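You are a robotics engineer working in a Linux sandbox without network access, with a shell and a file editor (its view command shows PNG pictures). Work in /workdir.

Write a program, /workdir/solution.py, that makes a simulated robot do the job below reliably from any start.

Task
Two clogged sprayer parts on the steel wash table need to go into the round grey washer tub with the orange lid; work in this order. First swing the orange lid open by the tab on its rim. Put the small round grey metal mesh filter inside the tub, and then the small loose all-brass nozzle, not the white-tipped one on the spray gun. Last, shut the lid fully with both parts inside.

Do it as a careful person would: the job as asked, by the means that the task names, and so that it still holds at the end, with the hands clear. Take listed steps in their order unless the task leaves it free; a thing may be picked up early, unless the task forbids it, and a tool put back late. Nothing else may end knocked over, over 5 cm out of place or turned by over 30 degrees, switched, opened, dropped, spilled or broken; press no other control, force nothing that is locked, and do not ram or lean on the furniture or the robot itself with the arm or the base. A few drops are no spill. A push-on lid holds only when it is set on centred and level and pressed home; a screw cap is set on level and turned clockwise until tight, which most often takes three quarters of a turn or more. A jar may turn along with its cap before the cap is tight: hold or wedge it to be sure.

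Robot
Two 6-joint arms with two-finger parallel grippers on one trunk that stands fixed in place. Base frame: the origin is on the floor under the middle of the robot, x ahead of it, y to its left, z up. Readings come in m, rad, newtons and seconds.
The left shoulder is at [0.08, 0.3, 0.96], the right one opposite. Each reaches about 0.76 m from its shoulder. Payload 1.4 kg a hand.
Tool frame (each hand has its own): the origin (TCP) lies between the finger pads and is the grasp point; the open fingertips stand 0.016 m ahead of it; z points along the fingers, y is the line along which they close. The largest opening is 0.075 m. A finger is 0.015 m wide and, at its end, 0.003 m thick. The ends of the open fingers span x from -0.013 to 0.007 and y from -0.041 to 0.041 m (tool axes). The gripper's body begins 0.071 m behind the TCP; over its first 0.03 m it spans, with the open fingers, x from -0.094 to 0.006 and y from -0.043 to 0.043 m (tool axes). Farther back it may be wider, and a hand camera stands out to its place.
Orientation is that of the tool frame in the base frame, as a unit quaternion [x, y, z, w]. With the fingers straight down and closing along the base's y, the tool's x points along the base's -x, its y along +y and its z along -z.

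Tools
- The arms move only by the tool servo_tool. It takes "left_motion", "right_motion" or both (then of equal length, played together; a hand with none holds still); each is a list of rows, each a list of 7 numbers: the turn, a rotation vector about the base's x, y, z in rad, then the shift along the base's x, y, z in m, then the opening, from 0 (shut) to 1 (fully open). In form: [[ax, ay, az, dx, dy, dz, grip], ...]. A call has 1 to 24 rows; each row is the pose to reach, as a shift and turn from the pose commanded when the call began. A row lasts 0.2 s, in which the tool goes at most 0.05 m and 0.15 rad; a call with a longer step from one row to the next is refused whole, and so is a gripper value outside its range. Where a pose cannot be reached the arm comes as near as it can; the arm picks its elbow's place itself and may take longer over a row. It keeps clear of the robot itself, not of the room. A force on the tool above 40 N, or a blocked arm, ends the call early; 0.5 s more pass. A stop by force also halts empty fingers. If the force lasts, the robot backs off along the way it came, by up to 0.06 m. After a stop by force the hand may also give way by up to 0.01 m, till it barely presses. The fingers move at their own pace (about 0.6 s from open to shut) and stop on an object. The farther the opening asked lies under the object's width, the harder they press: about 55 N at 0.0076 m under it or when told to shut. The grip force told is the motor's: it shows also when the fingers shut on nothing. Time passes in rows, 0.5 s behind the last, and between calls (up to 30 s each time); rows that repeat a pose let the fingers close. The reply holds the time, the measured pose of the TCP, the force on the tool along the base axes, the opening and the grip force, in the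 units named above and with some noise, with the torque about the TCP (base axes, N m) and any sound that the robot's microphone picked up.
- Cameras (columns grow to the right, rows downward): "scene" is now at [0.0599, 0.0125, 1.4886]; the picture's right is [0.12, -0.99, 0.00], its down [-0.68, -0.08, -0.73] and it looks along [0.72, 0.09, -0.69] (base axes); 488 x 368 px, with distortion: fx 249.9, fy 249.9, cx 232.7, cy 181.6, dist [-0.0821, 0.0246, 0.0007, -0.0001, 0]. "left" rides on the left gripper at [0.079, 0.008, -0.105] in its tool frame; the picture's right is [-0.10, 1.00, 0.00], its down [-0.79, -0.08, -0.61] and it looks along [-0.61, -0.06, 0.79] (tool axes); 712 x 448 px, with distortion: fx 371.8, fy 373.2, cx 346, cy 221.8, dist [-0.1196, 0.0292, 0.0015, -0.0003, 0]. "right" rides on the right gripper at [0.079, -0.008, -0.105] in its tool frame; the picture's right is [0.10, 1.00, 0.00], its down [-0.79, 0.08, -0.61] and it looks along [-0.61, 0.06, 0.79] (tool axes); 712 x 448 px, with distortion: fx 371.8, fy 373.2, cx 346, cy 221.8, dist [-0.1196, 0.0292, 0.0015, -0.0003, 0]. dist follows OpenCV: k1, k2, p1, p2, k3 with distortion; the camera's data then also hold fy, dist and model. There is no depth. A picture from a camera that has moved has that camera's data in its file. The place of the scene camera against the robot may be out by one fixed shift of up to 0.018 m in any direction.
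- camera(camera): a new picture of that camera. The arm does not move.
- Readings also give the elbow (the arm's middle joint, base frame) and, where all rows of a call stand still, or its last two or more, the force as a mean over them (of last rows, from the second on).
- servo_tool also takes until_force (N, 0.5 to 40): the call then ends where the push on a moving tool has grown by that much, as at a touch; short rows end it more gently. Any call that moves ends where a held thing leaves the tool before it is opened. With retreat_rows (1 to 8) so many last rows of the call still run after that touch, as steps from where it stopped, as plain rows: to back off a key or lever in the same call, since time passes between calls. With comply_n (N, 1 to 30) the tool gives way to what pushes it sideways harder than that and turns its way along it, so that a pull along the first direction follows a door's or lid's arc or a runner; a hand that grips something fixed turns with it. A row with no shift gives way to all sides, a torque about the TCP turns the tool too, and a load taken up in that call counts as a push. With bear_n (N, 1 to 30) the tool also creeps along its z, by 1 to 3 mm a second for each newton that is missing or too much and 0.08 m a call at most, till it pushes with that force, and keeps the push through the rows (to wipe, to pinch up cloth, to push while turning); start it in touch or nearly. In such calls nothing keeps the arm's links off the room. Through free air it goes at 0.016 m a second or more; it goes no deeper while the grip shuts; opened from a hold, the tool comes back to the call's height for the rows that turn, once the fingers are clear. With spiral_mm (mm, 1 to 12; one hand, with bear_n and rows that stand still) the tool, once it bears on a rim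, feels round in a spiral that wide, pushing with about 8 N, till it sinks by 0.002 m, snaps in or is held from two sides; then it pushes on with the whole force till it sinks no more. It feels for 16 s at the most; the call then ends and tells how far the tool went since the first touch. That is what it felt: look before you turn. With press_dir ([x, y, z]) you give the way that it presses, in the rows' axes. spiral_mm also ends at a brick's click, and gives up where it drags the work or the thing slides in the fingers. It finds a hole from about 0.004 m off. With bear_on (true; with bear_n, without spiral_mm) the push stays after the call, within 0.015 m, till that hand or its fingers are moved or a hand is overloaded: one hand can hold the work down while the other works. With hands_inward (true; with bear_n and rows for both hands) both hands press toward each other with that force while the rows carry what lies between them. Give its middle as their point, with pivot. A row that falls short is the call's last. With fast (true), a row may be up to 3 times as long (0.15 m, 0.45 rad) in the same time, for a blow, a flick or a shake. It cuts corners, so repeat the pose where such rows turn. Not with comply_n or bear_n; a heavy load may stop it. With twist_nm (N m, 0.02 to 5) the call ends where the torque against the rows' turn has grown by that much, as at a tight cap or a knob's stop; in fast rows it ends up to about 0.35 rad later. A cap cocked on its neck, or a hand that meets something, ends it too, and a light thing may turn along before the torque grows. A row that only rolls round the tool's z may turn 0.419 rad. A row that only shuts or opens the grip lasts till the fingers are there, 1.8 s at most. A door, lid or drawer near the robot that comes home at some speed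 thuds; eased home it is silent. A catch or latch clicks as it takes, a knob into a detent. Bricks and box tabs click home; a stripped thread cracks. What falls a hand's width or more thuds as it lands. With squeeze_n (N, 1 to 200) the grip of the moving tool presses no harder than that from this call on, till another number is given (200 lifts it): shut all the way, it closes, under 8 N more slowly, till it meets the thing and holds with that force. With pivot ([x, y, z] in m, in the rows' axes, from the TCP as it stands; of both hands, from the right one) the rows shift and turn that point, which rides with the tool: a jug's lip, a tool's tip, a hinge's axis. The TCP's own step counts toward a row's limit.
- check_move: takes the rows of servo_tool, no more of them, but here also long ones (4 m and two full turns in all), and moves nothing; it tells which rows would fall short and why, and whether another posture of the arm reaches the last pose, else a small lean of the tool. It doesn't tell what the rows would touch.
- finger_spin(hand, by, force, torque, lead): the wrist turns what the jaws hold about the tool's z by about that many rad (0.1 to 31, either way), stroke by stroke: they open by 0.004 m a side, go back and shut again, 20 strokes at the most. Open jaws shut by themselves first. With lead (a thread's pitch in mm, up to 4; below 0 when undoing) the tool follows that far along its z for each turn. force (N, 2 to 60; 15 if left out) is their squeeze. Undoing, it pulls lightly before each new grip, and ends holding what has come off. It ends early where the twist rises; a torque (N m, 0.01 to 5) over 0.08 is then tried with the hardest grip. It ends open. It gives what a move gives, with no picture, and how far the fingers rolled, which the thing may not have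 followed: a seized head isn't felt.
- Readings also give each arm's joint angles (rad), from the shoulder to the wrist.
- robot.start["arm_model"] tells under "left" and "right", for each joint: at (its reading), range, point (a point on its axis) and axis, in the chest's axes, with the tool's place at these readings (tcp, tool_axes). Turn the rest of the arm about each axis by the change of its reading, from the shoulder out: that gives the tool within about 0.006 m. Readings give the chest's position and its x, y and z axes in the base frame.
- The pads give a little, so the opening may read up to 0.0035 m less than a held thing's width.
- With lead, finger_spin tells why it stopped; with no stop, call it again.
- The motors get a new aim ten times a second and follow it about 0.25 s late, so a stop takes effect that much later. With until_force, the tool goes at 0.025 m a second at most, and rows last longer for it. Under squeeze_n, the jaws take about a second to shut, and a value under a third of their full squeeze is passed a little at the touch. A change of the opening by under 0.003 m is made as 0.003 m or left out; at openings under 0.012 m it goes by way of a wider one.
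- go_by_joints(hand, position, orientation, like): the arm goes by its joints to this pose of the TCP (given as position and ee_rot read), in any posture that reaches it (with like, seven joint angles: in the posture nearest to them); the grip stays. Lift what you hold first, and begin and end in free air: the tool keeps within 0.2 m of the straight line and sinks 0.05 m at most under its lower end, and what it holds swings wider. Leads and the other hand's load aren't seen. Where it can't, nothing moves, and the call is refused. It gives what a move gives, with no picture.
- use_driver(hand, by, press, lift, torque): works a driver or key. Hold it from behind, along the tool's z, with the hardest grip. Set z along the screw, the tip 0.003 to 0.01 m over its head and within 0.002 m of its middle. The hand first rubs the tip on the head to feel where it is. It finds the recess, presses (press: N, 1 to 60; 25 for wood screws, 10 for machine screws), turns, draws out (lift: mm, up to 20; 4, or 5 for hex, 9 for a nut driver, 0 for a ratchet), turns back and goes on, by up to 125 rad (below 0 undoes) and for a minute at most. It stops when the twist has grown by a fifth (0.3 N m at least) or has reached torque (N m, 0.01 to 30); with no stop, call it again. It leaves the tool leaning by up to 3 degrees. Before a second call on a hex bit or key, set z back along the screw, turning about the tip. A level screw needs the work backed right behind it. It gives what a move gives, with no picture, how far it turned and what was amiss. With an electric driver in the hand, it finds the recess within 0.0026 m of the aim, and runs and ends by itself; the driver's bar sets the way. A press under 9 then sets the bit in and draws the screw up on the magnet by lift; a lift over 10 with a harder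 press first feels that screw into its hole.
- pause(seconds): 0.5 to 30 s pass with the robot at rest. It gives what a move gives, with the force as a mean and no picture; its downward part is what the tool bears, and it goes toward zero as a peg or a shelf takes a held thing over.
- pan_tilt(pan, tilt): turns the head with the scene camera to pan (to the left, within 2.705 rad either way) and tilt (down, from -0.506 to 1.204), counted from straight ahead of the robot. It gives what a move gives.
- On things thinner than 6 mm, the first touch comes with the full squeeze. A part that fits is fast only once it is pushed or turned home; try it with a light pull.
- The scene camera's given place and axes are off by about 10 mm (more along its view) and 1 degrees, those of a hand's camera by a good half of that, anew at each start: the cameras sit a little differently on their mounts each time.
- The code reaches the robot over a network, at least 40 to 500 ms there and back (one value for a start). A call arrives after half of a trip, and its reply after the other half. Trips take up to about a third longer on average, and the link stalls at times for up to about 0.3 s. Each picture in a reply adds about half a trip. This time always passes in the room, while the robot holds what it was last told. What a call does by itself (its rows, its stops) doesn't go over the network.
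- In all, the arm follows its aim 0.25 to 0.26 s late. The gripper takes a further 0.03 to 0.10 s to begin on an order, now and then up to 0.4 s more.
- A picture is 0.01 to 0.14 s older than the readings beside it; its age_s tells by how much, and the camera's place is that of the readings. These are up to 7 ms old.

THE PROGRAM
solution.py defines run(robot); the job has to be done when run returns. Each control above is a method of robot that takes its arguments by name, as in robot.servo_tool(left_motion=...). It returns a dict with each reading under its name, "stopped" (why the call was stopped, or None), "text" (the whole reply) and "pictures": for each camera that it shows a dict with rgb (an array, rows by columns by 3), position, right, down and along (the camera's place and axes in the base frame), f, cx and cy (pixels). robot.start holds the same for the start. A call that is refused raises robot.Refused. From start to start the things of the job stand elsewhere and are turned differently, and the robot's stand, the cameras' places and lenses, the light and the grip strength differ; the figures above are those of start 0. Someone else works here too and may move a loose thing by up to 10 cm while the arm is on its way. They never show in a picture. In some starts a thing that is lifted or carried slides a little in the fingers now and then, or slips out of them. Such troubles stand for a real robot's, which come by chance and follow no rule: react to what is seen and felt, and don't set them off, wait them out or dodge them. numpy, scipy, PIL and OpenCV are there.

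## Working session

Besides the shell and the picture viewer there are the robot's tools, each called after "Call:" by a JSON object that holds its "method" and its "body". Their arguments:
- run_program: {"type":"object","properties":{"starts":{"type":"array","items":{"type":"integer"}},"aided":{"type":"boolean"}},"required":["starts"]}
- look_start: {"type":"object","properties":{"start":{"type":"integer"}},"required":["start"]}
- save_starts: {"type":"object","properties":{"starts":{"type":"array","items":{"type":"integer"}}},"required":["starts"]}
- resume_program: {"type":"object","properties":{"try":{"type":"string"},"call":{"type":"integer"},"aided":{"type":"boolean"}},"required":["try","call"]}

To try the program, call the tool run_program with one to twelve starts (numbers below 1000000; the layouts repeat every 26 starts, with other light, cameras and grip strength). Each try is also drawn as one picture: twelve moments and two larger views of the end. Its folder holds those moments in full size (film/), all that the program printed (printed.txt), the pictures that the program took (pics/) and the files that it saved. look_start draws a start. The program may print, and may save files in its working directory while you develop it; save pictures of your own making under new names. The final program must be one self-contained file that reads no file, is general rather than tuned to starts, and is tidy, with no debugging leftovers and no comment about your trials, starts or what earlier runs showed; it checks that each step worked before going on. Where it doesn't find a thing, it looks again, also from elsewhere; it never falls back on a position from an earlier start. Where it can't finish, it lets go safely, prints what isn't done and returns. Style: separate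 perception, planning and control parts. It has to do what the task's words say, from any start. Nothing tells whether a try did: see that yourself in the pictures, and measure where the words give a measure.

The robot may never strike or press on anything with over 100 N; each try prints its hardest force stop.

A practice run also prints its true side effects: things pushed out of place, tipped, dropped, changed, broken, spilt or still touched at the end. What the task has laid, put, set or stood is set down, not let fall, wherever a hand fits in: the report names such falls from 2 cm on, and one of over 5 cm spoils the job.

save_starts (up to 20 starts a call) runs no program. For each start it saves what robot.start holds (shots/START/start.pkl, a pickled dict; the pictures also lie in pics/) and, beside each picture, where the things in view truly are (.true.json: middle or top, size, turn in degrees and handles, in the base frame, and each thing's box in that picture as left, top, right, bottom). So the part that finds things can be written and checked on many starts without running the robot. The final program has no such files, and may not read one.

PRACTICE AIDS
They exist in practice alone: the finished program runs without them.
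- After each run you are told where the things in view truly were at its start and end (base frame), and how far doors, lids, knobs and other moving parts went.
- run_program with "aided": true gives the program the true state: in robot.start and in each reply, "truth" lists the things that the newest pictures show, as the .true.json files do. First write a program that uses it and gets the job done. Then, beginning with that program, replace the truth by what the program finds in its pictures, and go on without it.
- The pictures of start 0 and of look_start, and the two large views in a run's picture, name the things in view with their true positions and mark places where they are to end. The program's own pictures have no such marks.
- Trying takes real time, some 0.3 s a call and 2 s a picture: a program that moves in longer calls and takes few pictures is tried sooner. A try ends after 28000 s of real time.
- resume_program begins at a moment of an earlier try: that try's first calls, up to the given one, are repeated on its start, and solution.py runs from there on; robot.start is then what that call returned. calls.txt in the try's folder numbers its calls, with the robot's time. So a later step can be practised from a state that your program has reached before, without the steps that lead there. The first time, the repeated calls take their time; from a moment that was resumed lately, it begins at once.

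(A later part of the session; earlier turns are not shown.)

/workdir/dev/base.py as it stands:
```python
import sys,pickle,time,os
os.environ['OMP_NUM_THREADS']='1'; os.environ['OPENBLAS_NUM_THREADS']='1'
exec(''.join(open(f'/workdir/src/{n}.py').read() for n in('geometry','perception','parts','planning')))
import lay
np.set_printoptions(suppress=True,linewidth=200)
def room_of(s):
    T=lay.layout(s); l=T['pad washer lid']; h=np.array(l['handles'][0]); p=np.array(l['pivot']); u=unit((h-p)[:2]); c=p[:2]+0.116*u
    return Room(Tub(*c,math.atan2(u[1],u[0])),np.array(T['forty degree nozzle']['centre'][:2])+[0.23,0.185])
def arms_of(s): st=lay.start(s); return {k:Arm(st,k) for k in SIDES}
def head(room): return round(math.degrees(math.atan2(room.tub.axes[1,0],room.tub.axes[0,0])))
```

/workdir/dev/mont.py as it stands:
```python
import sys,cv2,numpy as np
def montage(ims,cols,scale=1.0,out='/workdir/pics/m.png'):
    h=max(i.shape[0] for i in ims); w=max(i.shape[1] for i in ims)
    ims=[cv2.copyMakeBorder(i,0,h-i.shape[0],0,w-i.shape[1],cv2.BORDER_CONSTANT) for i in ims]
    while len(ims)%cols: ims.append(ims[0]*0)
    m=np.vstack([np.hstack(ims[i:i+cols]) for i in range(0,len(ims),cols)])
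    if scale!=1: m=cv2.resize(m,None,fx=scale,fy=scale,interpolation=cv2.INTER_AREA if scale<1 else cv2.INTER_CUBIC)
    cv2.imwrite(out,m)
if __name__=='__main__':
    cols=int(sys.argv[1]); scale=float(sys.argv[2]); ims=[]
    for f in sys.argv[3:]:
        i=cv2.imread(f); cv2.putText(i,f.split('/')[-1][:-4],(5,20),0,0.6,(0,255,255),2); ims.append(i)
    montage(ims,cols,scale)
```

View /workdir/pics/m.png

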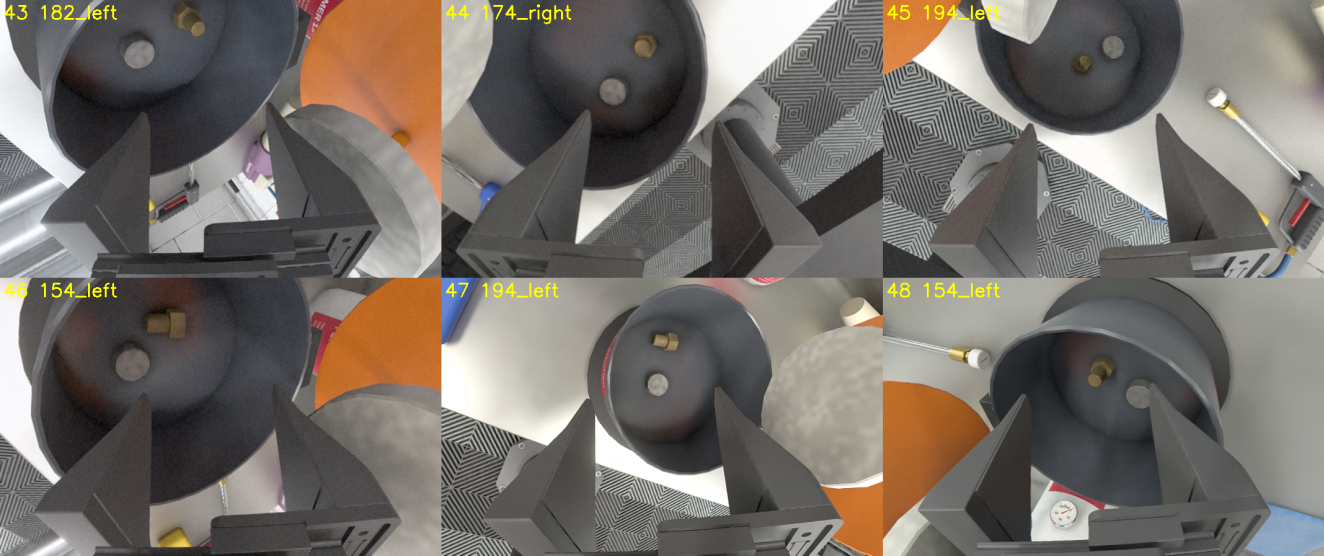

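Call:
{"method": "run_program", "body": {"starts": [49,50,51,53,54,55,56,57,58,59]}}

```text
start 49: the program ran to its end; ended at 304 s after 185 calls; force stops 0; side effects: none; picture: runs/025_start49/film.png
truly, at the start (base frame, m): pad washer lid middle [0.571, -0.054, 0.917], turned to -0.0 degrees (shut 0.0, open 95.0); foam cannon mesh filter middle [0.435, -0.324, 0.808], turned -3.0 degrees; pad washer middle [0.572, -0.047, 0.855], turned -7.0 degrees; clogged brass nozzle middle [0.552, 0.224, 0.817], turned -174.0 degrees; air blow gun middle [0.6, 0.352, 0.812], turned 61.0 degrees; wash sponge middle [0.5, -0.43, 0.817]; air blow gun trigger middle [0.562, 0.345, 0.812], turned to -0.0 degrees (shut 0.0, open 18.0); forty degree nozzle middle [0.64, -0.235, 0.816], turned 90.0 degrees; pad washer crank middle [0.608, -0.054, 0.945], turned to -0.0 degrees (shut 0.0, open 360.0); spray gun trigger middle [0.584, -0.568, 0.816], turned to -0.0 degrees (shut 0.0, open 18.0); spray gun middle [0.577, -0.445, 0.816], turned 86.0 degrees
truly, at the end (base frame, m): pad washer lid middle [0.571, -0.054, 0.917], turned to 0.0 degrees (shut 0.0, open 95.0); pad washer middle [0.572, -0.047, 0.855], turned -7.0 degrees; wash sponge middle [0.5, -0.43, 0.817]; air blow gun middle [0.6, 0.352, 0.812], turned 61.0 degrees; air blow gun trigger middle [0.562, 0.345, 0.812], turned to -0.0 degrees (shut 0.0, open 18.0); spray gun trigger middle [0.584, -0.568, 0.816], turned to -0.0 degrees (shut 0.0, open 18.0); spray gun middle [0.577, -0.445, 0.816], turned 86.0 degrees; forty degree nozzle middle [0.64, -0.235, 0.816], turned 90.0 degrees; pad washer crank middle [0.608, -0.053, 0.945], turned to 0.4 degrees (shut 0.0, open 360.0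)
truly, parts that move: pad washer lid turns from 0 (shut) to 95 (open) degrees: -0 at the start, -0 to 90.5 on the way, 0 at the end; air blow gun trigger turns from 0 (shut) to 18 (open) degrees: -0 at the start, -0 to -0 on the way, -0 at the end; pad washer crank turns from 0 (shut) to 360 (open) degrees: -0 at the start, -0.4 to 0.9 on the way, 0.4 at the end; spray gun trigger turns from 0 (shut) to 18 (open) degrees: -0 at the start, -0 to -0 on the way, -0 at the end; foamer vent button slides from 0 (shut) to 3 (open) mm: -0 at the start, -0 to -0 on the way, -0 at the end; foamer pump slides from 0 (shut) to 55 (open) mm: -0 at the start, -0 to -0 on the way, -0 at the end; foamer thumb trigger slides from 0 (shut) to 3 (open) mm: -0 at the start, -0 to -0 on the way, -0 at the end; sprung scrubbing wheel slides from 0 (shut) to 24 (open) mm: -0 at the start, -0 to 16.9 on the way, 16.9 at the end
Done: both parts are in the tub and the lid is shut.

start 50: the program ran to its end; ended at 335 s after 187 calls; force stops 0; side effects: none; picture: runs/025_start50/film.png
truly, at the start (base frame, m): pad washer lid middle [0.55, 0.099, 0.917], turned to -0.0 degrees (shut 0.0, open 95.0); foam cannon mesh filter middle [0.389, -0.177, 0.808], turned 32.0 degrees; pad washer middle [0.549, 0.092, 0.855], turned 169.0 degrees; clogged brass nozzle middle [0.56, 0.305, 0.817], turned -177.0 degrees; wash sponge middle [0.45, -0.33, 0.817]; air blow gun middle [0.55, 0.452, 0.812], turned 61.0 degrees; air blow gun trigger middle [0.512, 0.445, 0.812], turned to -0.0 degrees (shut 0.0, open 18.0); spray gun trigger middle [0.534, -0.468, 0.816], turned to -0.0 degrees (shut 0.0, open 18.0); pad washer crank middle [0.513, 0.101, 0.945], turned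 to -0.0 degrees (shut 0.0, open 360.0); spray gun middle [0.527, -0.345, 0.816], turned 86.0 degrees; forty degree nozzle middle [0.59, -0.135, 0.816], turned 90.0 degrees; microfiber towel middle [0.825, 0.39, 0.803], its own corners [[0.911, 0.303, 0.801], [0.912, 0.31, 0.803], [0.907, 0.309, 0.804], [0.903, 0.307, 0.806]], 27% lying open
truly, at the end (base frame, m): pad washer lid middle [0.55, 0.099, 0.917], turned to 0.0 degrees (shut 0.0, open 95.0); pad washer middle [0.548, 0.091, 0.855], turned 169.0 degrees; air blow gun middle [0.55, 0.452, 0.812], turned 61.0 degrees; wash sponge middle [0.45, -0.33, 0.817]; air blow gun trigger middle [0.512, 0.445, 0.812], turned to -0.0 degrees (shut 0.0, open 18.0); spray gun trigger middle [0.534, -0.468, 0.816], turned to -0.0 degrees (shut 0.0, open 18.0); spray gun middle [0.527, -0.345, 0.816], turned 86.0 degrees; pad washer crank middle [0.513, 0.101, 0.945], turned to -0.2 degrees (shut 0.0, open 360.0); forty degree nozzle middle [0.59, -0.135, 0.816], turned 90.0 degrees; blower trigger middle [0.85, -0.395, 0.971], slid to -0.0 (shut 0.0, open 0.003)
truly, parts that move: pad washer lid turns from 0 (shut) to 95 (open) degrees: -0 at the start, -0 to 91.9 on the way, 0 at the end; air blow gun trigger turns from 0 (shut) to 18 (open) degrees: -0 at the start, -0 to -0 on the way, -0 at the end; spray gun trigger turns from 0 (shut) to 18 (open) degrees: -0 at the start, -0 to -0 on the way, -0 at the end; pad washer crank turns from 0 (shut) to 360 (open) degrees: -0 at the start, -0.7 to 0.4 on the way, -0.2 at the end; blower trigger slides from 0 (shut) to 3 (open) mm: -0 at the start, -0 to -0 on the way, -0 at the end; foamer vent button slides from 0 (shut) to 3 (open) mm: -0 at the start, -0 to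 -0 on the way, -0 at the end; foamer pump slides from 0 (shut) to 55 (open) mm: -0 at the start, -0 to -0 on the way, -0 at the end; foamer thumb trigger slides from 0 (shut) to 3 (open) mm: -0 at the start, -0 to -0 on the way, -0 at the end
Done: both parts are in the tub and the lid is shut.

start 51: the program ran to its end; ended at 310 s after 191 calls; force stops 0; side effects: none; picture: runs/025_start51/film.png
truly, at the start (base frame, m): pad washer lid middle [0.535, -0.026, 0.917], turned to -0.0 degrees (shut 0.0, open 95.0); pad washer middle [0.542, -0.026, 0.855], turned -94.0 degrees; clogged brass nozzle middle [0.367, 0.152, 0.817], turned 139.0 degrees; air blow gun middle [0.5, 0.302, 0.812], turned 61.0 degrees; air blow gun trigger middle [0.462, 0.295, 0.812], turned to -0.0 degrees (shut 0.0, open 18.0); forty degree nozzle middle [0.54, -0.285, 0.816], turned 90.0 degrees; wash sponge middle [0.4, -0.48, 0.817]; pad washer crank middle [0.537, -0.063, 0.945], turned to -0.0 degrees (shut 0.0, open 360.0); spray gun middle [0.477, -0.495, 0.816], turned 86.0 degrees; microfiber towel middle [0.775, 0.24, 0.803], its own corners [[0.861, 0.153, 0.801], [0.862, 0.16, 0.803], [0.857, 0.159, 0.804], [0.853, 0.157, 0.806]], 27% lying open; pump foamer middle [0.762, -0.1, 0.907], turned -90.0 degrees; foamer head middle [0.77, -0.104, 0.992], turned -90.0 degrees; foamer thumb trigger middle [0.77, -0.14, 1.053], slid to -0.0 (shut 0.0, open 0.003)
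truly, at the end (base frame, m): pad washer lid middle [0.534, -0.025, 0.917], turned to 0.0 degrees (shut 0.0, open 95.0); foam cannon mesh filter middle [0.518, -0.026, 0.82], turned 169.0 degrees; pad washer middle [0.542, -0.026, 0.855], turned -94.0 degrees; clogged brass nozzle middle [0.528, -0.092, 0.829], turned 170.0 degrees; wash sponge middle [0.4, -0.48, 0.817]; air blow gun trigger middle [0.462, 0.295, 0.812], turned to -0.0 degrees (shut 0.0, open 18.0); air blow gun middle [0.5, 0.302, 0.812], turned 61.0 degrees; forty degree nozzle middle [0.54, -0.285, 0.816], turned 90.0 degrees; spray gun trigger middle [0.484, -0.618, 0.816], turned to -0.0 degrees (shut 0.0, open 18.0); spray gun middle [0.477, -0.495, 0.816], turned 86.0 degrees; pad washer crank middle [0.536, -0.062, 0.945], turned to -1.4 degrees (shut 0.0, open 360.0); blower trigger middle [0.8, -0.545, 0.971], slid to -0.0 (shut 0.0, open 0.003); foamer thumb trigger middle [0.77, -0.14, 1.053], slid to -0.0 (shut 0.0, open 0.003); fifteen degree nozzle middle [0.855, -0.48, 1.075], turned 90.0 degrees
truly, parts that move: pad washer lid turns from 0 (shut) to 95 (open) degrees: -0 at the start, -0 to 87.8 on the way, 0 at the end; air blow gun trigger turns from 0 (shut) to 18 (open) degrees: -0 at the start, -0 to -0 on the way, -0 at the end; pad washer crank turns from 0 (shut) to 360 (open) degrees: -0 at the start, -1.4 to -0 on the way, -1.4 at the end; foamer thumb trigger slides from 0 (shut) to 3 (open) mm: -0 at the start, -0 to -0 on the way, -0 at the end; blower trigger slides from 0 (shut) to 3 (open) mm: -0 at the start, -0 to -0 on the way, -0 at the end; spray gun trigger turns from 0 (shut) to 18 (open) degrees: -0 at the start, -0 to -0 on the way, -0 at the end; foamer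 vent button slides from 0 (shut) to 3 (open) mm: -0 at the start, -0 to -0 on the way, -0 at the end; foamer pump slides from 0 (shut) to 55 (open) mm: -0 at the start, -0 to -0 on the way, -0 at the end
Done: both parts are in the tub and the lid is shut.

start 53: the program ran to its end; ended at 369 s after 241 calls; force stops 0; side effects: none; picture: runs/025_start53/film.png
truly, at the start (base frame, m): pad washer lid middle [0.528, 0.068, 0.917], turned to -0.0 degrees (shut 0.0, open 95.0); foam cannon mesh filter middle [0.435, -0.124, 0.808], turned -81.0 degrees; pad washer middle [0.521, 0.066, 0.855], turned 105.0 degrees; clogged brass nozzle middle [0.469, 0.264, 0.817], turned 89.0 degrees; wash sponge middle [0.45, -0.38, 0.817]; air blow gun middle [0.55, 0.402, 0.812], turned 61.0 degrees; air blow gun trigger middle [0.512, 0.395, 0.812], turned to -0.0 degrees (shut 0.0, open 18.0); pad washer crank middle [0.513, 0.102, 0.945], turned to -0.0 degrees (shut 0.0, open 360.0); forty degree nozzle middle [0.59, -0.185, 0.816], turned 90.0 degrees; spray gun trigger middle [0.534, -0.518, 0.816], turned to -0.0 degrees (shut 0.0, open 18.0); spray gun middle [0.527, -0.395, 0.816], turned 86.0 degrees; microfiber towel middle [0.825, 0.34, 0.803], its own corners [[0.911, 0.253, 0.801], [0.912, 0.26, 0.803], [0.907, 0.259, 0.804], [0.903, 0.257, 0.806]], 27% lying open
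truly, at the end (base frame, m): pad washer lid middle [0.528, 0.055, 0.917], turned to 0.0 degrees (shut 0.0, open 95.0); pad washer middle [0.52, 0.053, 0.855], turned 104.0 degrees; wash sponge middle [0.45, -0.38, 0.817]; air blow gun middle [0.55, 0.402, 0.812], turned 61.0 degrees; air blow gun trigger middle [0.512, 0.395, 0.812], turned to -0.0 degrees (shut 0.0, open 18.0); spray gun trigger middle [0.534, -0.518, 0.816], turned to -0.0 degrees (shut 0.0, open 18.0); spray gun middle [0.527, -0.395, 0.816], turned 86.0 degrees; pad washer crank middle [0.514, 0.089, 0.945], turned to 0.1 degrees (shut 0.0, open 360.0); forty degree nozzle middle [0.59, -0.185, 0.816], turned 90.0 degrees
truly, parts that move: pad washer lid turns from 0 (shut) to 95 (open) degrees: -0 at the start, -0 to 91.1 on the way, 0 at the end; air blow gun trigger turns from 0 (shut) to 18 (open) degrees: -0 at the start, -0 to -0 on the way, -0 at the end; pad washer crank turns from 0 (shut) to 360 (open) degrees: -0 at the start, -0.5 to 0.5 on the way, 0.1 at the end; spray gun trigger turns from 0 (shut) to 18 (open) degrees: -0 at the start, -0 to -0 on the way, -0 at the end; foamer vent button slides from 0 (shut) to 3 (open) mm: -0 at the start, -0 to -0 on the way, -0 at the end; foamer pump slides from 0 (shut) to 55 (open) mm: -0 at the start, -0 to -0 on the way, -0 at the end; foamer thumb trigger slides from 0 (shut) to 3 (open) mm: -0 at the start, -0 to -0 on the way, -0 at the end; sprung scrubbing wheel slides from 0 (shut) to 24 (open) mm: -0 at the start, -0 to 16.9 on the way, 16.9 at the end
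Done: both parts are in the tub and the lid is shut.

start 54: the program ran to its end; ended at 428 s after 265 calls; force stops 0; side effects: none; picture: runs/025_start54/film.png
truly, at the start (base frame, m): pad washer lid middle [0.517, 0.054, 0.917], turned to -0.0 degrees (shut 0.0, open 95.0); foam cannon mesh filter middle [0.416, -0.148, 0.808], turned 48.0 degrees; pad washer middle [0.51, 0.054, 0.855], turned 87.0 degrees; clogged brass nozzle middle [0.448, 0.209, 0.817], turned 73.0 degrees; wash sponge middle [0.45, -0.38, 0.817]; air blow gun middle [0.55, 0.402, 0.812], turned 61.0 degrees; air blow gun trigger middle [0.512, 0.395, 0.812], turned to -0.0 degrees (shut 0.0, open 18.0); forty degree nozzle middle [0.59, -0.185, 0.816], turned 90.0 degrees; pad washer crank middle [0.514, 0.091, 0.945], turned to -0.0 degrees (shut 0.0, open 360.0); spray gun trigger middle [0.534, -0.518, 0.816], turned to -0.0 degrees (shut 0.0, open 18.0); spray gun middle [0.527, -0.395, 0.816], turned 86.0 degrees; microfiber towel middle [0.825, 0.34, 0.803], its own corners [[0.911, 0.253, 0.801], [0.912, 0.26, 0.803], [0.907, 0.259, 0.804], [0.903, 0.257, 0.806]], 27% lying open
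truly, at the end (base frame, m): pad washer lid middle [0.52, 0.055, 0.917], turned to 0.0 degrees (shut 0.0, open 95.0); pad washer middle [0.513, 0.055, 0.855], turned 88.0 degrees; air blow gun middle [0.55, 0.402, 0.812], turned 61.0 degrees; wash sponge middle [0.45, -0.38, 0.817]; air blow gun trigger middle [0.512, 0.395, 0.812], turned to -0.0 degrees (shut 0.0, open 18.0); spray gun trigger middle [0.534, -0.518, 0.816], turned to -0.0 degrees (shut 0.0, open 18.0); spray gun middle [0.527, -0.395, 0.816], turned 86.0 degrees; pad washer crank middle [0.517, 0.091, 0.945], turned to -0.5 degrees (shut 0.0, open 360.0); forty degree nozzle middle [0.59, -0.185, 0.816], turned 90.0 degrees; blower trigger middle [0.85, -0.445, 0.971], slid to -0.0 (shut 0.0, open 0.003)
truly, parts that move: pad washer lid turns from 0 (shut) to 95 (open) degrees: -0 at the start, -0 to 91.5 on the way, 0 at the end; air blow gun trigger turns from 0 (shut) to 18 (open) degrees: -0 at the start, -0 to -0 on the way, -0 at the end; pad washer crank turns from 0 (shut) to 360 (open) degrees: -0 at the start, -1.6 to 0.2 on the way, -0.5 at the end; spray gun trigger turns from 0 (shut) to 18 (open) degrees: -0 at the start, -0 to -0 on the way, -0 at the end; blower trigger slides from 0 (shut) to 3 (open) mm: -0 at the start, -0 to -0 on the way, -0 at the end; foamer vent button slides from 0 (shut) to 3 (open) mm: -0 at the start, -0 to -0 on the way, -0 at the end; foamer pump slides from 0 (shut) to 55 (open) mm: -0 at the start, -0 to -0 on the way, -0 at the end; foamer thumb trigger slides from 0 (shut) to 3 (open) mm: -0 at the start, -0 to -0 on the way, -0 at the end
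Done: both parts are in the tub and the lid is shut.

start 55: the program ran to its end; ended at 314 s after 177 calls; force stops 1, the hardest at 40 N; side effects: none; picture: runs/025_start55/film.png
truly, at the start (base frame, m): pad washer lid middle [0.56, -0.012, 0.917], turned to -0.0 degrees (shut 0.0, open 95.0); foam cannon mesh filter middle [0.437, -0.261, 0.808], turned -35.0 degrees; pad washer middle [0.561, -0.019, 0.855], turned -170.0 degrees; clogged brass nozzle middle [0.463, 0.166, 0.817], turned -62.0 degrees; air blow gun middle [0.6, 0.352, 0.812], turned 61.0 degrees; wash sponge middle [0.5, -0.43, 0.817]; air blow gun trigger middle [0.562, 0.345, 0.812], turned to -0.0 degrees (shut 0.0, open 18.0); forty degree nozzle middle [0.64, -0.235, 0.816], turned 90.0 degrees; pad washer crank middle [0.525, -0.023, 0.945], turned to -0.0 degrees (shut 0.0, open 360.0); spray gun trigger middle [0.584, -0.568, 0.816], turned to -0.0 degrees (shut 0.0, open 18.0); spray gun middle [0.577, -0.445, 0.816], turned 86.0 degrees
truly, at the end (base frame, m): pad washer lid middle [0.558, -0.012, 0.917], turned to 0.0 degrees (shut 0.0, open 95.0); foam cannon mesh filter middle [0.518, -0.008, 0.828], turned -157.0 degrees; pad washer middle [0.56, -0.02, 0.855], turned -169.0 degrees; clogged brass nozzle middle [0.563, 0.013, 0.829], turned -131.0 degrees; wash sponge middle [0.5, -0.43, 0.817]; air blow gun middle [0.6, 0.352, 0.812], turned 61.0 degrees; air blow gun trigger middle [0.562, 0.345, 0.812], turned to -0.0 degrees (shut 0.0, open 18.0); spray gun trigger middle [0.584, -0.568, 0.816], turned to -0.0 degrees (shut 0.0, open 18.0); spray gun middle [0.577, -0.445, 0.816], turned 86.0 degrees; forty degree nozzle middle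 [0.64, -0.235, 0.816], turned 90.0 degrees; pad washer crank middle [0.523, -0.024, 0.945], turned to -0.7 degrees (shut 0.0, open 360.0)
truly, parts that move: pad washer lid turns from 0 (shut) to 95 (open) degrees: -0 at the start, -0 to 89.6 on the way, 0 at the end; air blow gun trigger turns from 0 (shut) to 18 (open) degrees: -0 at the start, -0 to -0 on the way, -0 at the end; pad washer crank turns from 0 (shut) to 360 (open) degrees: -0 at the start, -1.5 to -0 on the way, -0.7 at the end; spray gun trigger turns from 0 (shut) to 18 (open) degrees: -0 at the start, -0 to -0 on the way, -0 at the end; foamer vent button slides from 0 (shut) to 3 (open) mm: -0 at the start, -0 to -0 on the way, -0 at the end; foamer pump slides from 0 (shut) to 55 (open) mm: -0 at the start, -0 to -0 on the way, -0 at the end; foamer thumb trigger slides from 0 (shut) to 3 (open) mm: -0 at the start, -0 to -0 on the way, -0 at the end; sprung scrubbing wheel slides from 0 (shut) to 24 (open) mm: -0 at the start, -0 to 16.9 on the way, 16.9 at the end
Done: both parts are in the tub and the lid is shut.

start 56: the program ran to its end; ended at 399 s after 250 calls; force stops 0; side effects: none; picture: runs/025_start56/film.png
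truly, at the start (base frame, m): pad washer lid middle [0.539, -0.078, 0.917], turned to -0.0 degrees (shut 0.0, open 95.0); foam cannon mesh filter middle [0.341, -0.372, 0.808], turned -169.0 degrees; pad washer middle [0.532, -0.078, 0.855], turned 91.0 degrees; clogged brass nozzle middle [0.492, 0.18, 0.817], turned -81.0 degrees; air blow gun middle [0.5, 0.302, 0.812], turned 61.0 degrees; air blow gun trigger middle [0.462, 0.295, 0.812], turned to -0.0 degrees (shut 0.0, open 18.0); forty degree nozzle middle [0.54, -0.285, 0.816], turned 90.0 degrees; wash sponge middle [0.4, -0.48, 0.817]; pad washer crank middle [0.533, -0.041, 0.945], turned to -0.0 degrees (shut 0.0, open 360.0); spray gun middle [0.477, -0.495, 0.816], turned 86.0 degrees; microfiber towel middle [0.775, 0.24, 0.803], its own corners [[0.861, 0.153, 0.801], [0.862, 0.16, 0.803], [0.857, 0.159, 0.804], [0.853, 0.157, 0.806]], 27% lying open; pump foamer middle [0.762, -0.1, 0.907], turned -90.0 degrees; foamer head middle [0.77, -0.104, 0.992], turned -90.0 degrees
truly, at the end (base frame, m): pad washer lid middle [0.542, -0.071, 0.917], turned to 0.0 degrees (shut 0.0, open 95.0); foam cannon mesh filter middle [0.549, -0.061, 0.82], turned 110.0 degrees; pad washer middle [0.534, -0.071, 0.855], turned 94.0 degrees; clogged brass nozzle middle [0.579, -0.093, 0.829], turned -143.0 degrees; wash sponge middle [0.4, -0.48, 0.817]; air blow gun trigger middle [0.462, 0.295, 0.812], turned to -0.0 degrees (shut 0.0, open 18.0); air blow gun middle [0.5, 0.302, 0.812], turned 61.0 degrees; forty degree nozzle middle [0.54, -0.285, 0.816], turned 90.0 degrees; spray gun trigger middle [0.484, -0.618, 0.816], turned to -0.0 degrees (shut 0.0, open 18.0); spray gun middle [0.477, -0.495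, 0.816], turned 86.0 degrees; pad washer crank middle [0.535, -0.035, 0.945], turned to -1.4 degrees (shut 0.0, open 360.0); sprung scrubbing wheel middle [0.537, -0.071, 0.856], slid to 0.0169 (shut 0.0, open 0.024); blower trigger middle [0.8, -0.545, 0.971], slid to -0.0 (shut 0.0, open 0.003); foamer thumb trigger middle [0.77, -0.14, 1.053], slid to -0.0 (shut 0.0, open 0.003); fifteen degree nozzle middle [0.855, -0.48, 1.075], turned 90.0 degrees; foamer head middle [0.77, -0.104, 0.992], turned -90.0 degrees
truly, parts that move: pad washer lid turns from 0 (shut) to 95 (open) degrees: -0 at the start, -0 to 92.4 on the way, 0 at the end; air blow gun trigger turns from 0 (shut) to 18 (open) degrees: -0 at the start, -0 to -0 on the way, -0 at the end; pad washer crank turns from 0 (shut) to 360 (open) degrees: -0 at the start, -2.2 to 0.6 on the way, -1.4 at the end; blower trigger slides from 0 (shut) to 3 (open) mm: -0 at the start, -0 to -0 on the way, -0 at the end; foamer thumb trigger slides from 0 (shut) to 3 (open) mm: -0 at the start, -0 to -0 on the way, -0 at the end; spray gun trigger turns from 0 (shut) to 18 (open) degrees: -0 at the start, -0 to -0 on the way, -0 at the end; foamer pump slides from 0 (shut) to 55 (open) mm: -0 at the start, -0 to -0 on the way, -0 at the end; foamer vent button slides from 0 (shut) to 3 (open) mm: -0 at the start, -0 to -0 on the way, -0 at the end
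Done: both parts are in the tub and the lid is shut.

start 57: the program ran to its end; ended at 295 s after 172 calls; force stops 1, the hardest at 40 N; side effects: none; picture: runs/025_start57/film.png
truly, at the start (base frame, m): pad washer lid middle [0.484, 0.026, 0.917], turned to -0.0 degrees (shut 0.0, open 95.0); foam cannon mesh filter middle [0.389, -0.271, 0.808], turned 177.0 degrees; pad washer middle [0.484, 0.019, 0.855], turned -177.0 degrees; clogged brass nozzle middle [0.438, 0.261, 0.817], turned -57.0 degrees; wash sponge middle [0.45, -0.38, 0.817]; air blow gun middle [0.55, 0.402, 0.812], turned 61.0 degrees; air blow gun trigger middle [0.512, 0.395, 0.812], turned to -0.0 degrees (shut 0.0, open 18.0); forty degree nozzle middle [0.59, -0.185, 0.816], turned 90.0 degrees; spray gun trigger middle [0.534, -0.518, 0.816], turned to -0.0 degrees (shut 0.0, open 18.0); spray gun middle [0.527, -0.395, 0.816], turned 86.0 degrees; pad washer crank middle [0.447, 0.019, 0.945], turned to -0.0 degrees (shut 0.0, open 360.0); microfiber towel middle [0.825, 0.34, 0.803], its own corners [[0.911, 0.253, 0.801], [0.912, 0.26, 0.803], [0.907, 0.259, 0.804], [0.903, 0.257, 0.806]], 27% lying open
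truly, at the end (base frame, m): pad washer lid middle [0.487, 0.024, 0.917], turned to -0.0 degrees (shut 0.0, open 95.0); foam cannon mesh filter middle [0.472, 0.052, 0.82], turned 173.0 degrees; pad washer middle [0.487, 0.016, 0.855], turned -178.0 degrees; clogged brass nozzle middle [0.468, -0.028, 0.829], turned -52.0 degrees; wash sponge middle [0.45, -0.38, 0.817]; air blow gun middle [0.55, 0.402, 0.812], turned 61.0 degrees; air blow gun trigger middle [0.512, 0.395, 0.812], turned to -0.0 degrees (shut 0.0, open 18.0); spray gun trigger middle [0.534, -0.518, 0.816], turned to -0.0 degrees (shut 0.0, open 18.0); spray gun middle [0.527, -0.395, 0.816], turned 86.0 degrees; forty degree nozzle middle [0.59, -0.185, 0.816], turned 90.0 degrees; pad washer crank middle [0.45, 0.017, 0.945], turned to 0.7 degrees (shut 0.0, open 360.0); sprung scrubbing wheel middle [0.487, 0.018, 0.856], slid to 0.0169 (shut 0.0, open 0.024)
truly, parts that move: pad washer lid turns from 0 (shut) to 95 (open) degrees: -0 at the start, -0 to 90.7 on the way, -0 at the end; air blow gun trigger turns from 0 (shut) to 18 (open) degrees: -0 at the start, -0 to -0 on the way, -0 at the end; spray gun trigger turns from 0 (shut) to 18 (open) degrees: -0 at the start, -0 to -0 on the way, -0 at the end; pad washer crank turns from 0 (shut) to 360 (open) degrees: -0 at the start, -0.2 to 1 on the way, 0.7 at the end; foamer vent button slides from 0 (shut) to 3 (open) mm: -0 at the start, -0 to -0 on the way, -0 at the end; foamer pump slides from 0 (shut) to 55 (open) mm: -0 at the start, -0 to -0 on the way, -0 at the end; foamer thumb trigger slides from 0 (shut) to 3 (open) mm: -0 at the start, -0 to -0 on the way, -0 at the end; sprung scrubbing wheel slides from 0 (shut) to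 24 (open) mm: -0 at the start, -0 to 16.9 on the way, 16.9 at the end
Done: both parts are in the tub and the lid is shut.

start 58: the program ran to its end; ended at 310 s after 170 calls; force stops 1, the hardest at 40 N; side effects: none; picture: runs/025_start58/film.png
truly, at the start (base frame, m): pad washer lid middle [0.518, 0.018, 0.917], turned to -0.0 degrees (shut 0.0, open 95.0); foam cannon mesh filter middle [0.399, -0.181, 0.808], turned 76.0 degrees; pad washer middle [0.525, 0.022, 0.855], turned -61.0 degrees; clogged brass nozzle middle [0.429, 0.293, 0.817], turned -171.0 degrees; wash sponge middle [0.45, -0.38, 0.817]; air blow gun middle [0.55, 0.402, 0.812], turned 61.0 degrees; air blow gun trigger middle [0.512, 0.395, 0.812], turned to -0.0 degrees (shut 0.0, open 18.0); forty degree nozzle middle [0.59, -0.185, 0.816], turned 90.0 degrees; spray gun trigger middle [0.534, -0.518, 0.816], turned to -0.0 degrees (shut 0.0, open 18.0); spray gun middle [0.527, -0.395, 0.816], turned 86.0 degrees; pad washer crank middle [0.541, -0.011, 0.945], turned to -0.0 degrees (shut 0.0, open 360.0); microfiber towel middle [0.825, 0.34, 0.803], its own corners [[0.911, 0.253, 0.801], [0.912, 0.26, 0.803], [0.907, 0.259, 0.804], [0.903, 0.257, 0.806]], 27% lying open
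truly, at the end (base frame, m): pad washer lid middle [0.518, 0.018, 0.917], turned to 0.0 degrees (shut 0.0, open 95.0); pad washer middle [0.525, 0.022, 0.855], turned -61.0 degrees; wash sponge middle [0.45, -0.38, 0.817]; air blow gun middle [0.55, 0.402, 0.812], turned 61.0 degrees; air blow gun trigger middle [0.512, 0.395, 0.812], turned to -0.0 degrees (shut 0.0, open 18.0); spray gun trigger middle [0.534, -0.518, 0.816], turned to -0.0 degrees (shut 0.0, open 18.0); spray gun middle [0.527, -0.395, 0.816], turned 86.0 degrees; forty degree nozzle middle [0.59, -0.185, 0.816], turned 90.0 degrees; pad washer crank middle [0.542, -0.011, 0.945], turned to 1.7 degrees (shut 0.0, open 360.0)
truly, parts that move: pad washer lid turns from 0 (shut) to 95 (open) degrees: -0 at the start, -0 to 87.6 on the way, 0 at the end; air blow gun trigger turns from 0 (shut) to 18 (open) degrees: -0 at the start, -0 to -0 on the way, -0 at the end; spray gun trigger turns from 0 (shut) to 18 (open) degrees: -0 at the start, -0 to -0 on the way, -0 at the end; pad washer crank turns from 0 (shut) to 360 (open) degrees: -0 at the start, -0 to 1.7 on the way, 1.7 at the end; foamer vent button slides from 0 (shut) to 3 (open) mm: -0 at the start, -0 to -0 on the way, -0 at the end; foamer pump slides from 0 (shut) to 55 (open) mm: -0 at the start, -0 to -0 on the way, -0 at the end; foamer thumb trigger slides from 0 (shut) to 3 (open) mm: -0 at the start, -0 to -0 on the way, -0 at the end; sprung scrubbing wheel slides from 0 (shut) to 24 (open) mm: -0 at the start, -0 to 16.9 on the way, 16.9 at the end
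Done: both parts are in the tub and the lid is shut.

start 59: the program ran to its end; ended at 265 s after 156 calls; force stops 0; side effects: none; picture: runs/025_start59/film.png
truly, at the start (base frame, m): pad washer lid middle [0.534, 0.025, 0.917], turned to -0.0 degrees (shut 0.0, open 95.0); foam cannon mesh filter middle [0.428, -0.214, 0.808], turned -115.0 degrees; pad washer middle [0.534, 0.032, 0.855], turned -2.0 degrees; clogged brass nozzle middle [0.391, 0.234, 0.817], turned -168.0 degrees; air blow gun middle [0.55, 0.352, 0.812], turned 61.0 degrees; air blow gun trigger middle [0.512, 0.345, 0.812], turned to -0.0 degrees (shut 0.0, open 18.0); wash sponge middle [0.45, -0.43, 0.817]; forty degree nozzle middle [0.59, -0.235, 0.816], turned 90.0 degrees; spray gun trigger middle [0.534, -0.568, 0.816], turned to -0.0 degrees (shut 0.0, open 18.0); spray gun middle [0.527, -0.445, 0.816], turned 86.0 degrees; pad washer crank middle [0.571, 0.029, 0.945], turned to -0.0 degrees (shut 0.0, open 360.0); microfiber towel middle [0.825, 0.29, 0.803], its own corners [[0.911, 0.203, 0.801], [0.912, 0.21, 0.803], [0.907, 0.209, 0.804], [0.903, 0.207, 0.806]], 27% lying open
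truly, at the end (base frame, m): pad washer lid middle [0.534, 0.025, 0.917], turned to 0.0 degrees (shut 0.0, open 95.0); pad washer middle [0.534, 0.032, 0.855], turned -2.0 degrees; wash sponge middle [0.45, -0.43, 0.817]; air blow gun middle [0.55, 0.352, 0.812], turned 61.0 degrees; air blow gun trigger middle [0.512, 0.345, 0.812], turned to -0.0 degrees (shut 0.0, open 18.0); spray gun trigger middle [0.534, -0.568, 0.816], turned to -0.0 degrees (shut 0.0, open 18.0); spray gun middle [0.527, -0.445, 0.816], turned 86.0 degrees; forty degree nozzle middle [0.59, -0.235, 0.816], turned 90.0 degrees; pad washer crank middle [0.571, 0.029, 0.945], turned to 0.8 degrees (shut 0.0, open 360.0)
truly, parts that move: pad washer lid turns from 0 (shut) to 95 (open) degrees: -0 at the start, -0 to 90.9 on the way, 0 at the end; air blow gun trigger turns from 0 (shut) to 18 (open) degrees: -0 at the start, -0 to -0 on the way, -0 at the end; spray gun trigger turns from 0 (shut) to 18 (open) degrees: -0 at the start, -0 to -0 on the way, -0 at the end; pad washer crank turns from 0 (shut) to 360 (open) degrees: -0 at the start, -0.4 to 1.3 on the way, 0.8 at the end; foamer vent button slides from 0 (shut) to 3 (open) mm: -0 at the start, -0 to -0 on the way, -0 at the end; foamer pump slides from 0 (shut) to 55 (open) mm: -0 at the start, -0 to -0 on the way, -0 at the end; foamer thumb trigger slides from 0 (shut) to 3 (open) mm: -0 at the start, -0 to -0 on the way, -0 at the end; sprung scrubbing wheel slides from 0 (shut) to 24 (open) mm: -0 at the start, -0 to 16.9 on the way, 16.9 at the end
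Done: both parts are in the tub and the lid is shut.
```

```bash
cd /workdir && python3 dev/intub.py 025
```

```text
(no output)
```

View /workdir/pics/m.png

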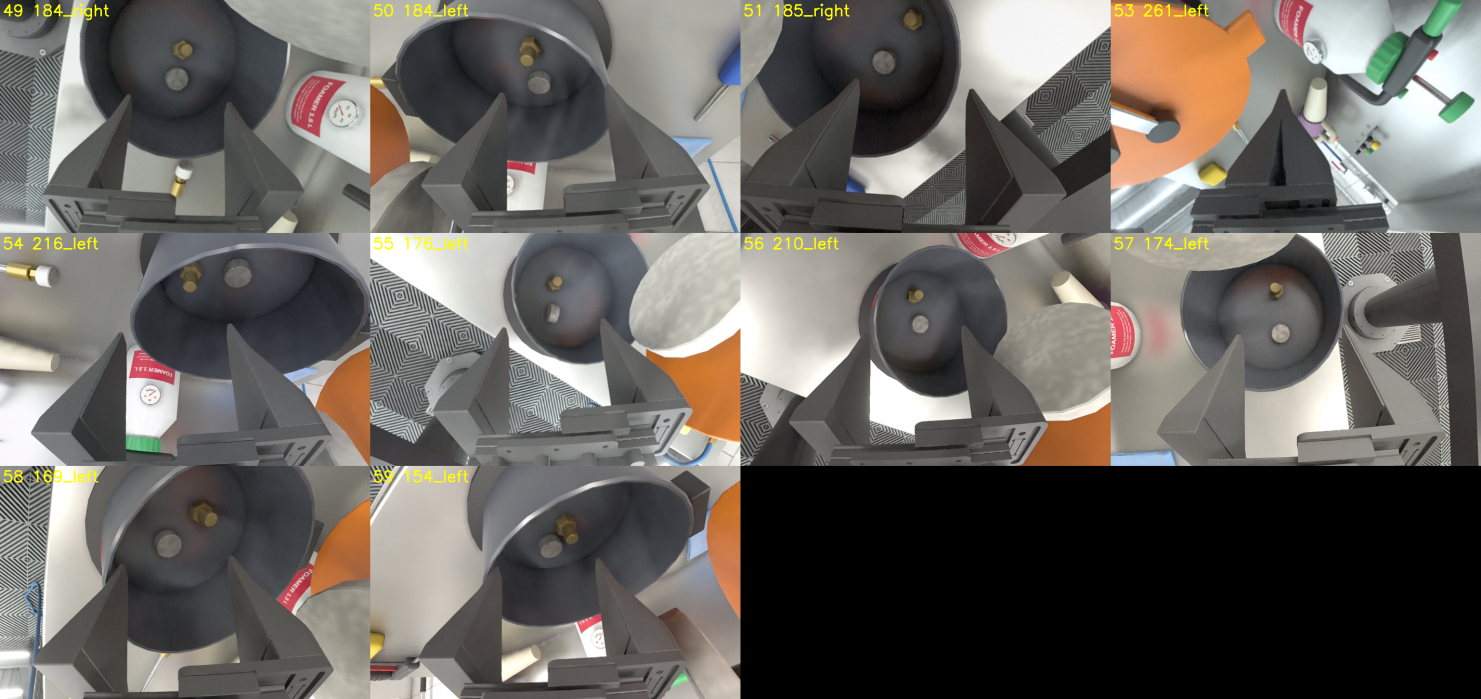

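```bash
cd /workdir && python3 dev/mont.py 4 0.45 $(ls runs/025_start53/pics/*_left.png runs/025_start53/pics/*_right.png | sort | tail -12 | head -8)
```

```text
(no output)
```

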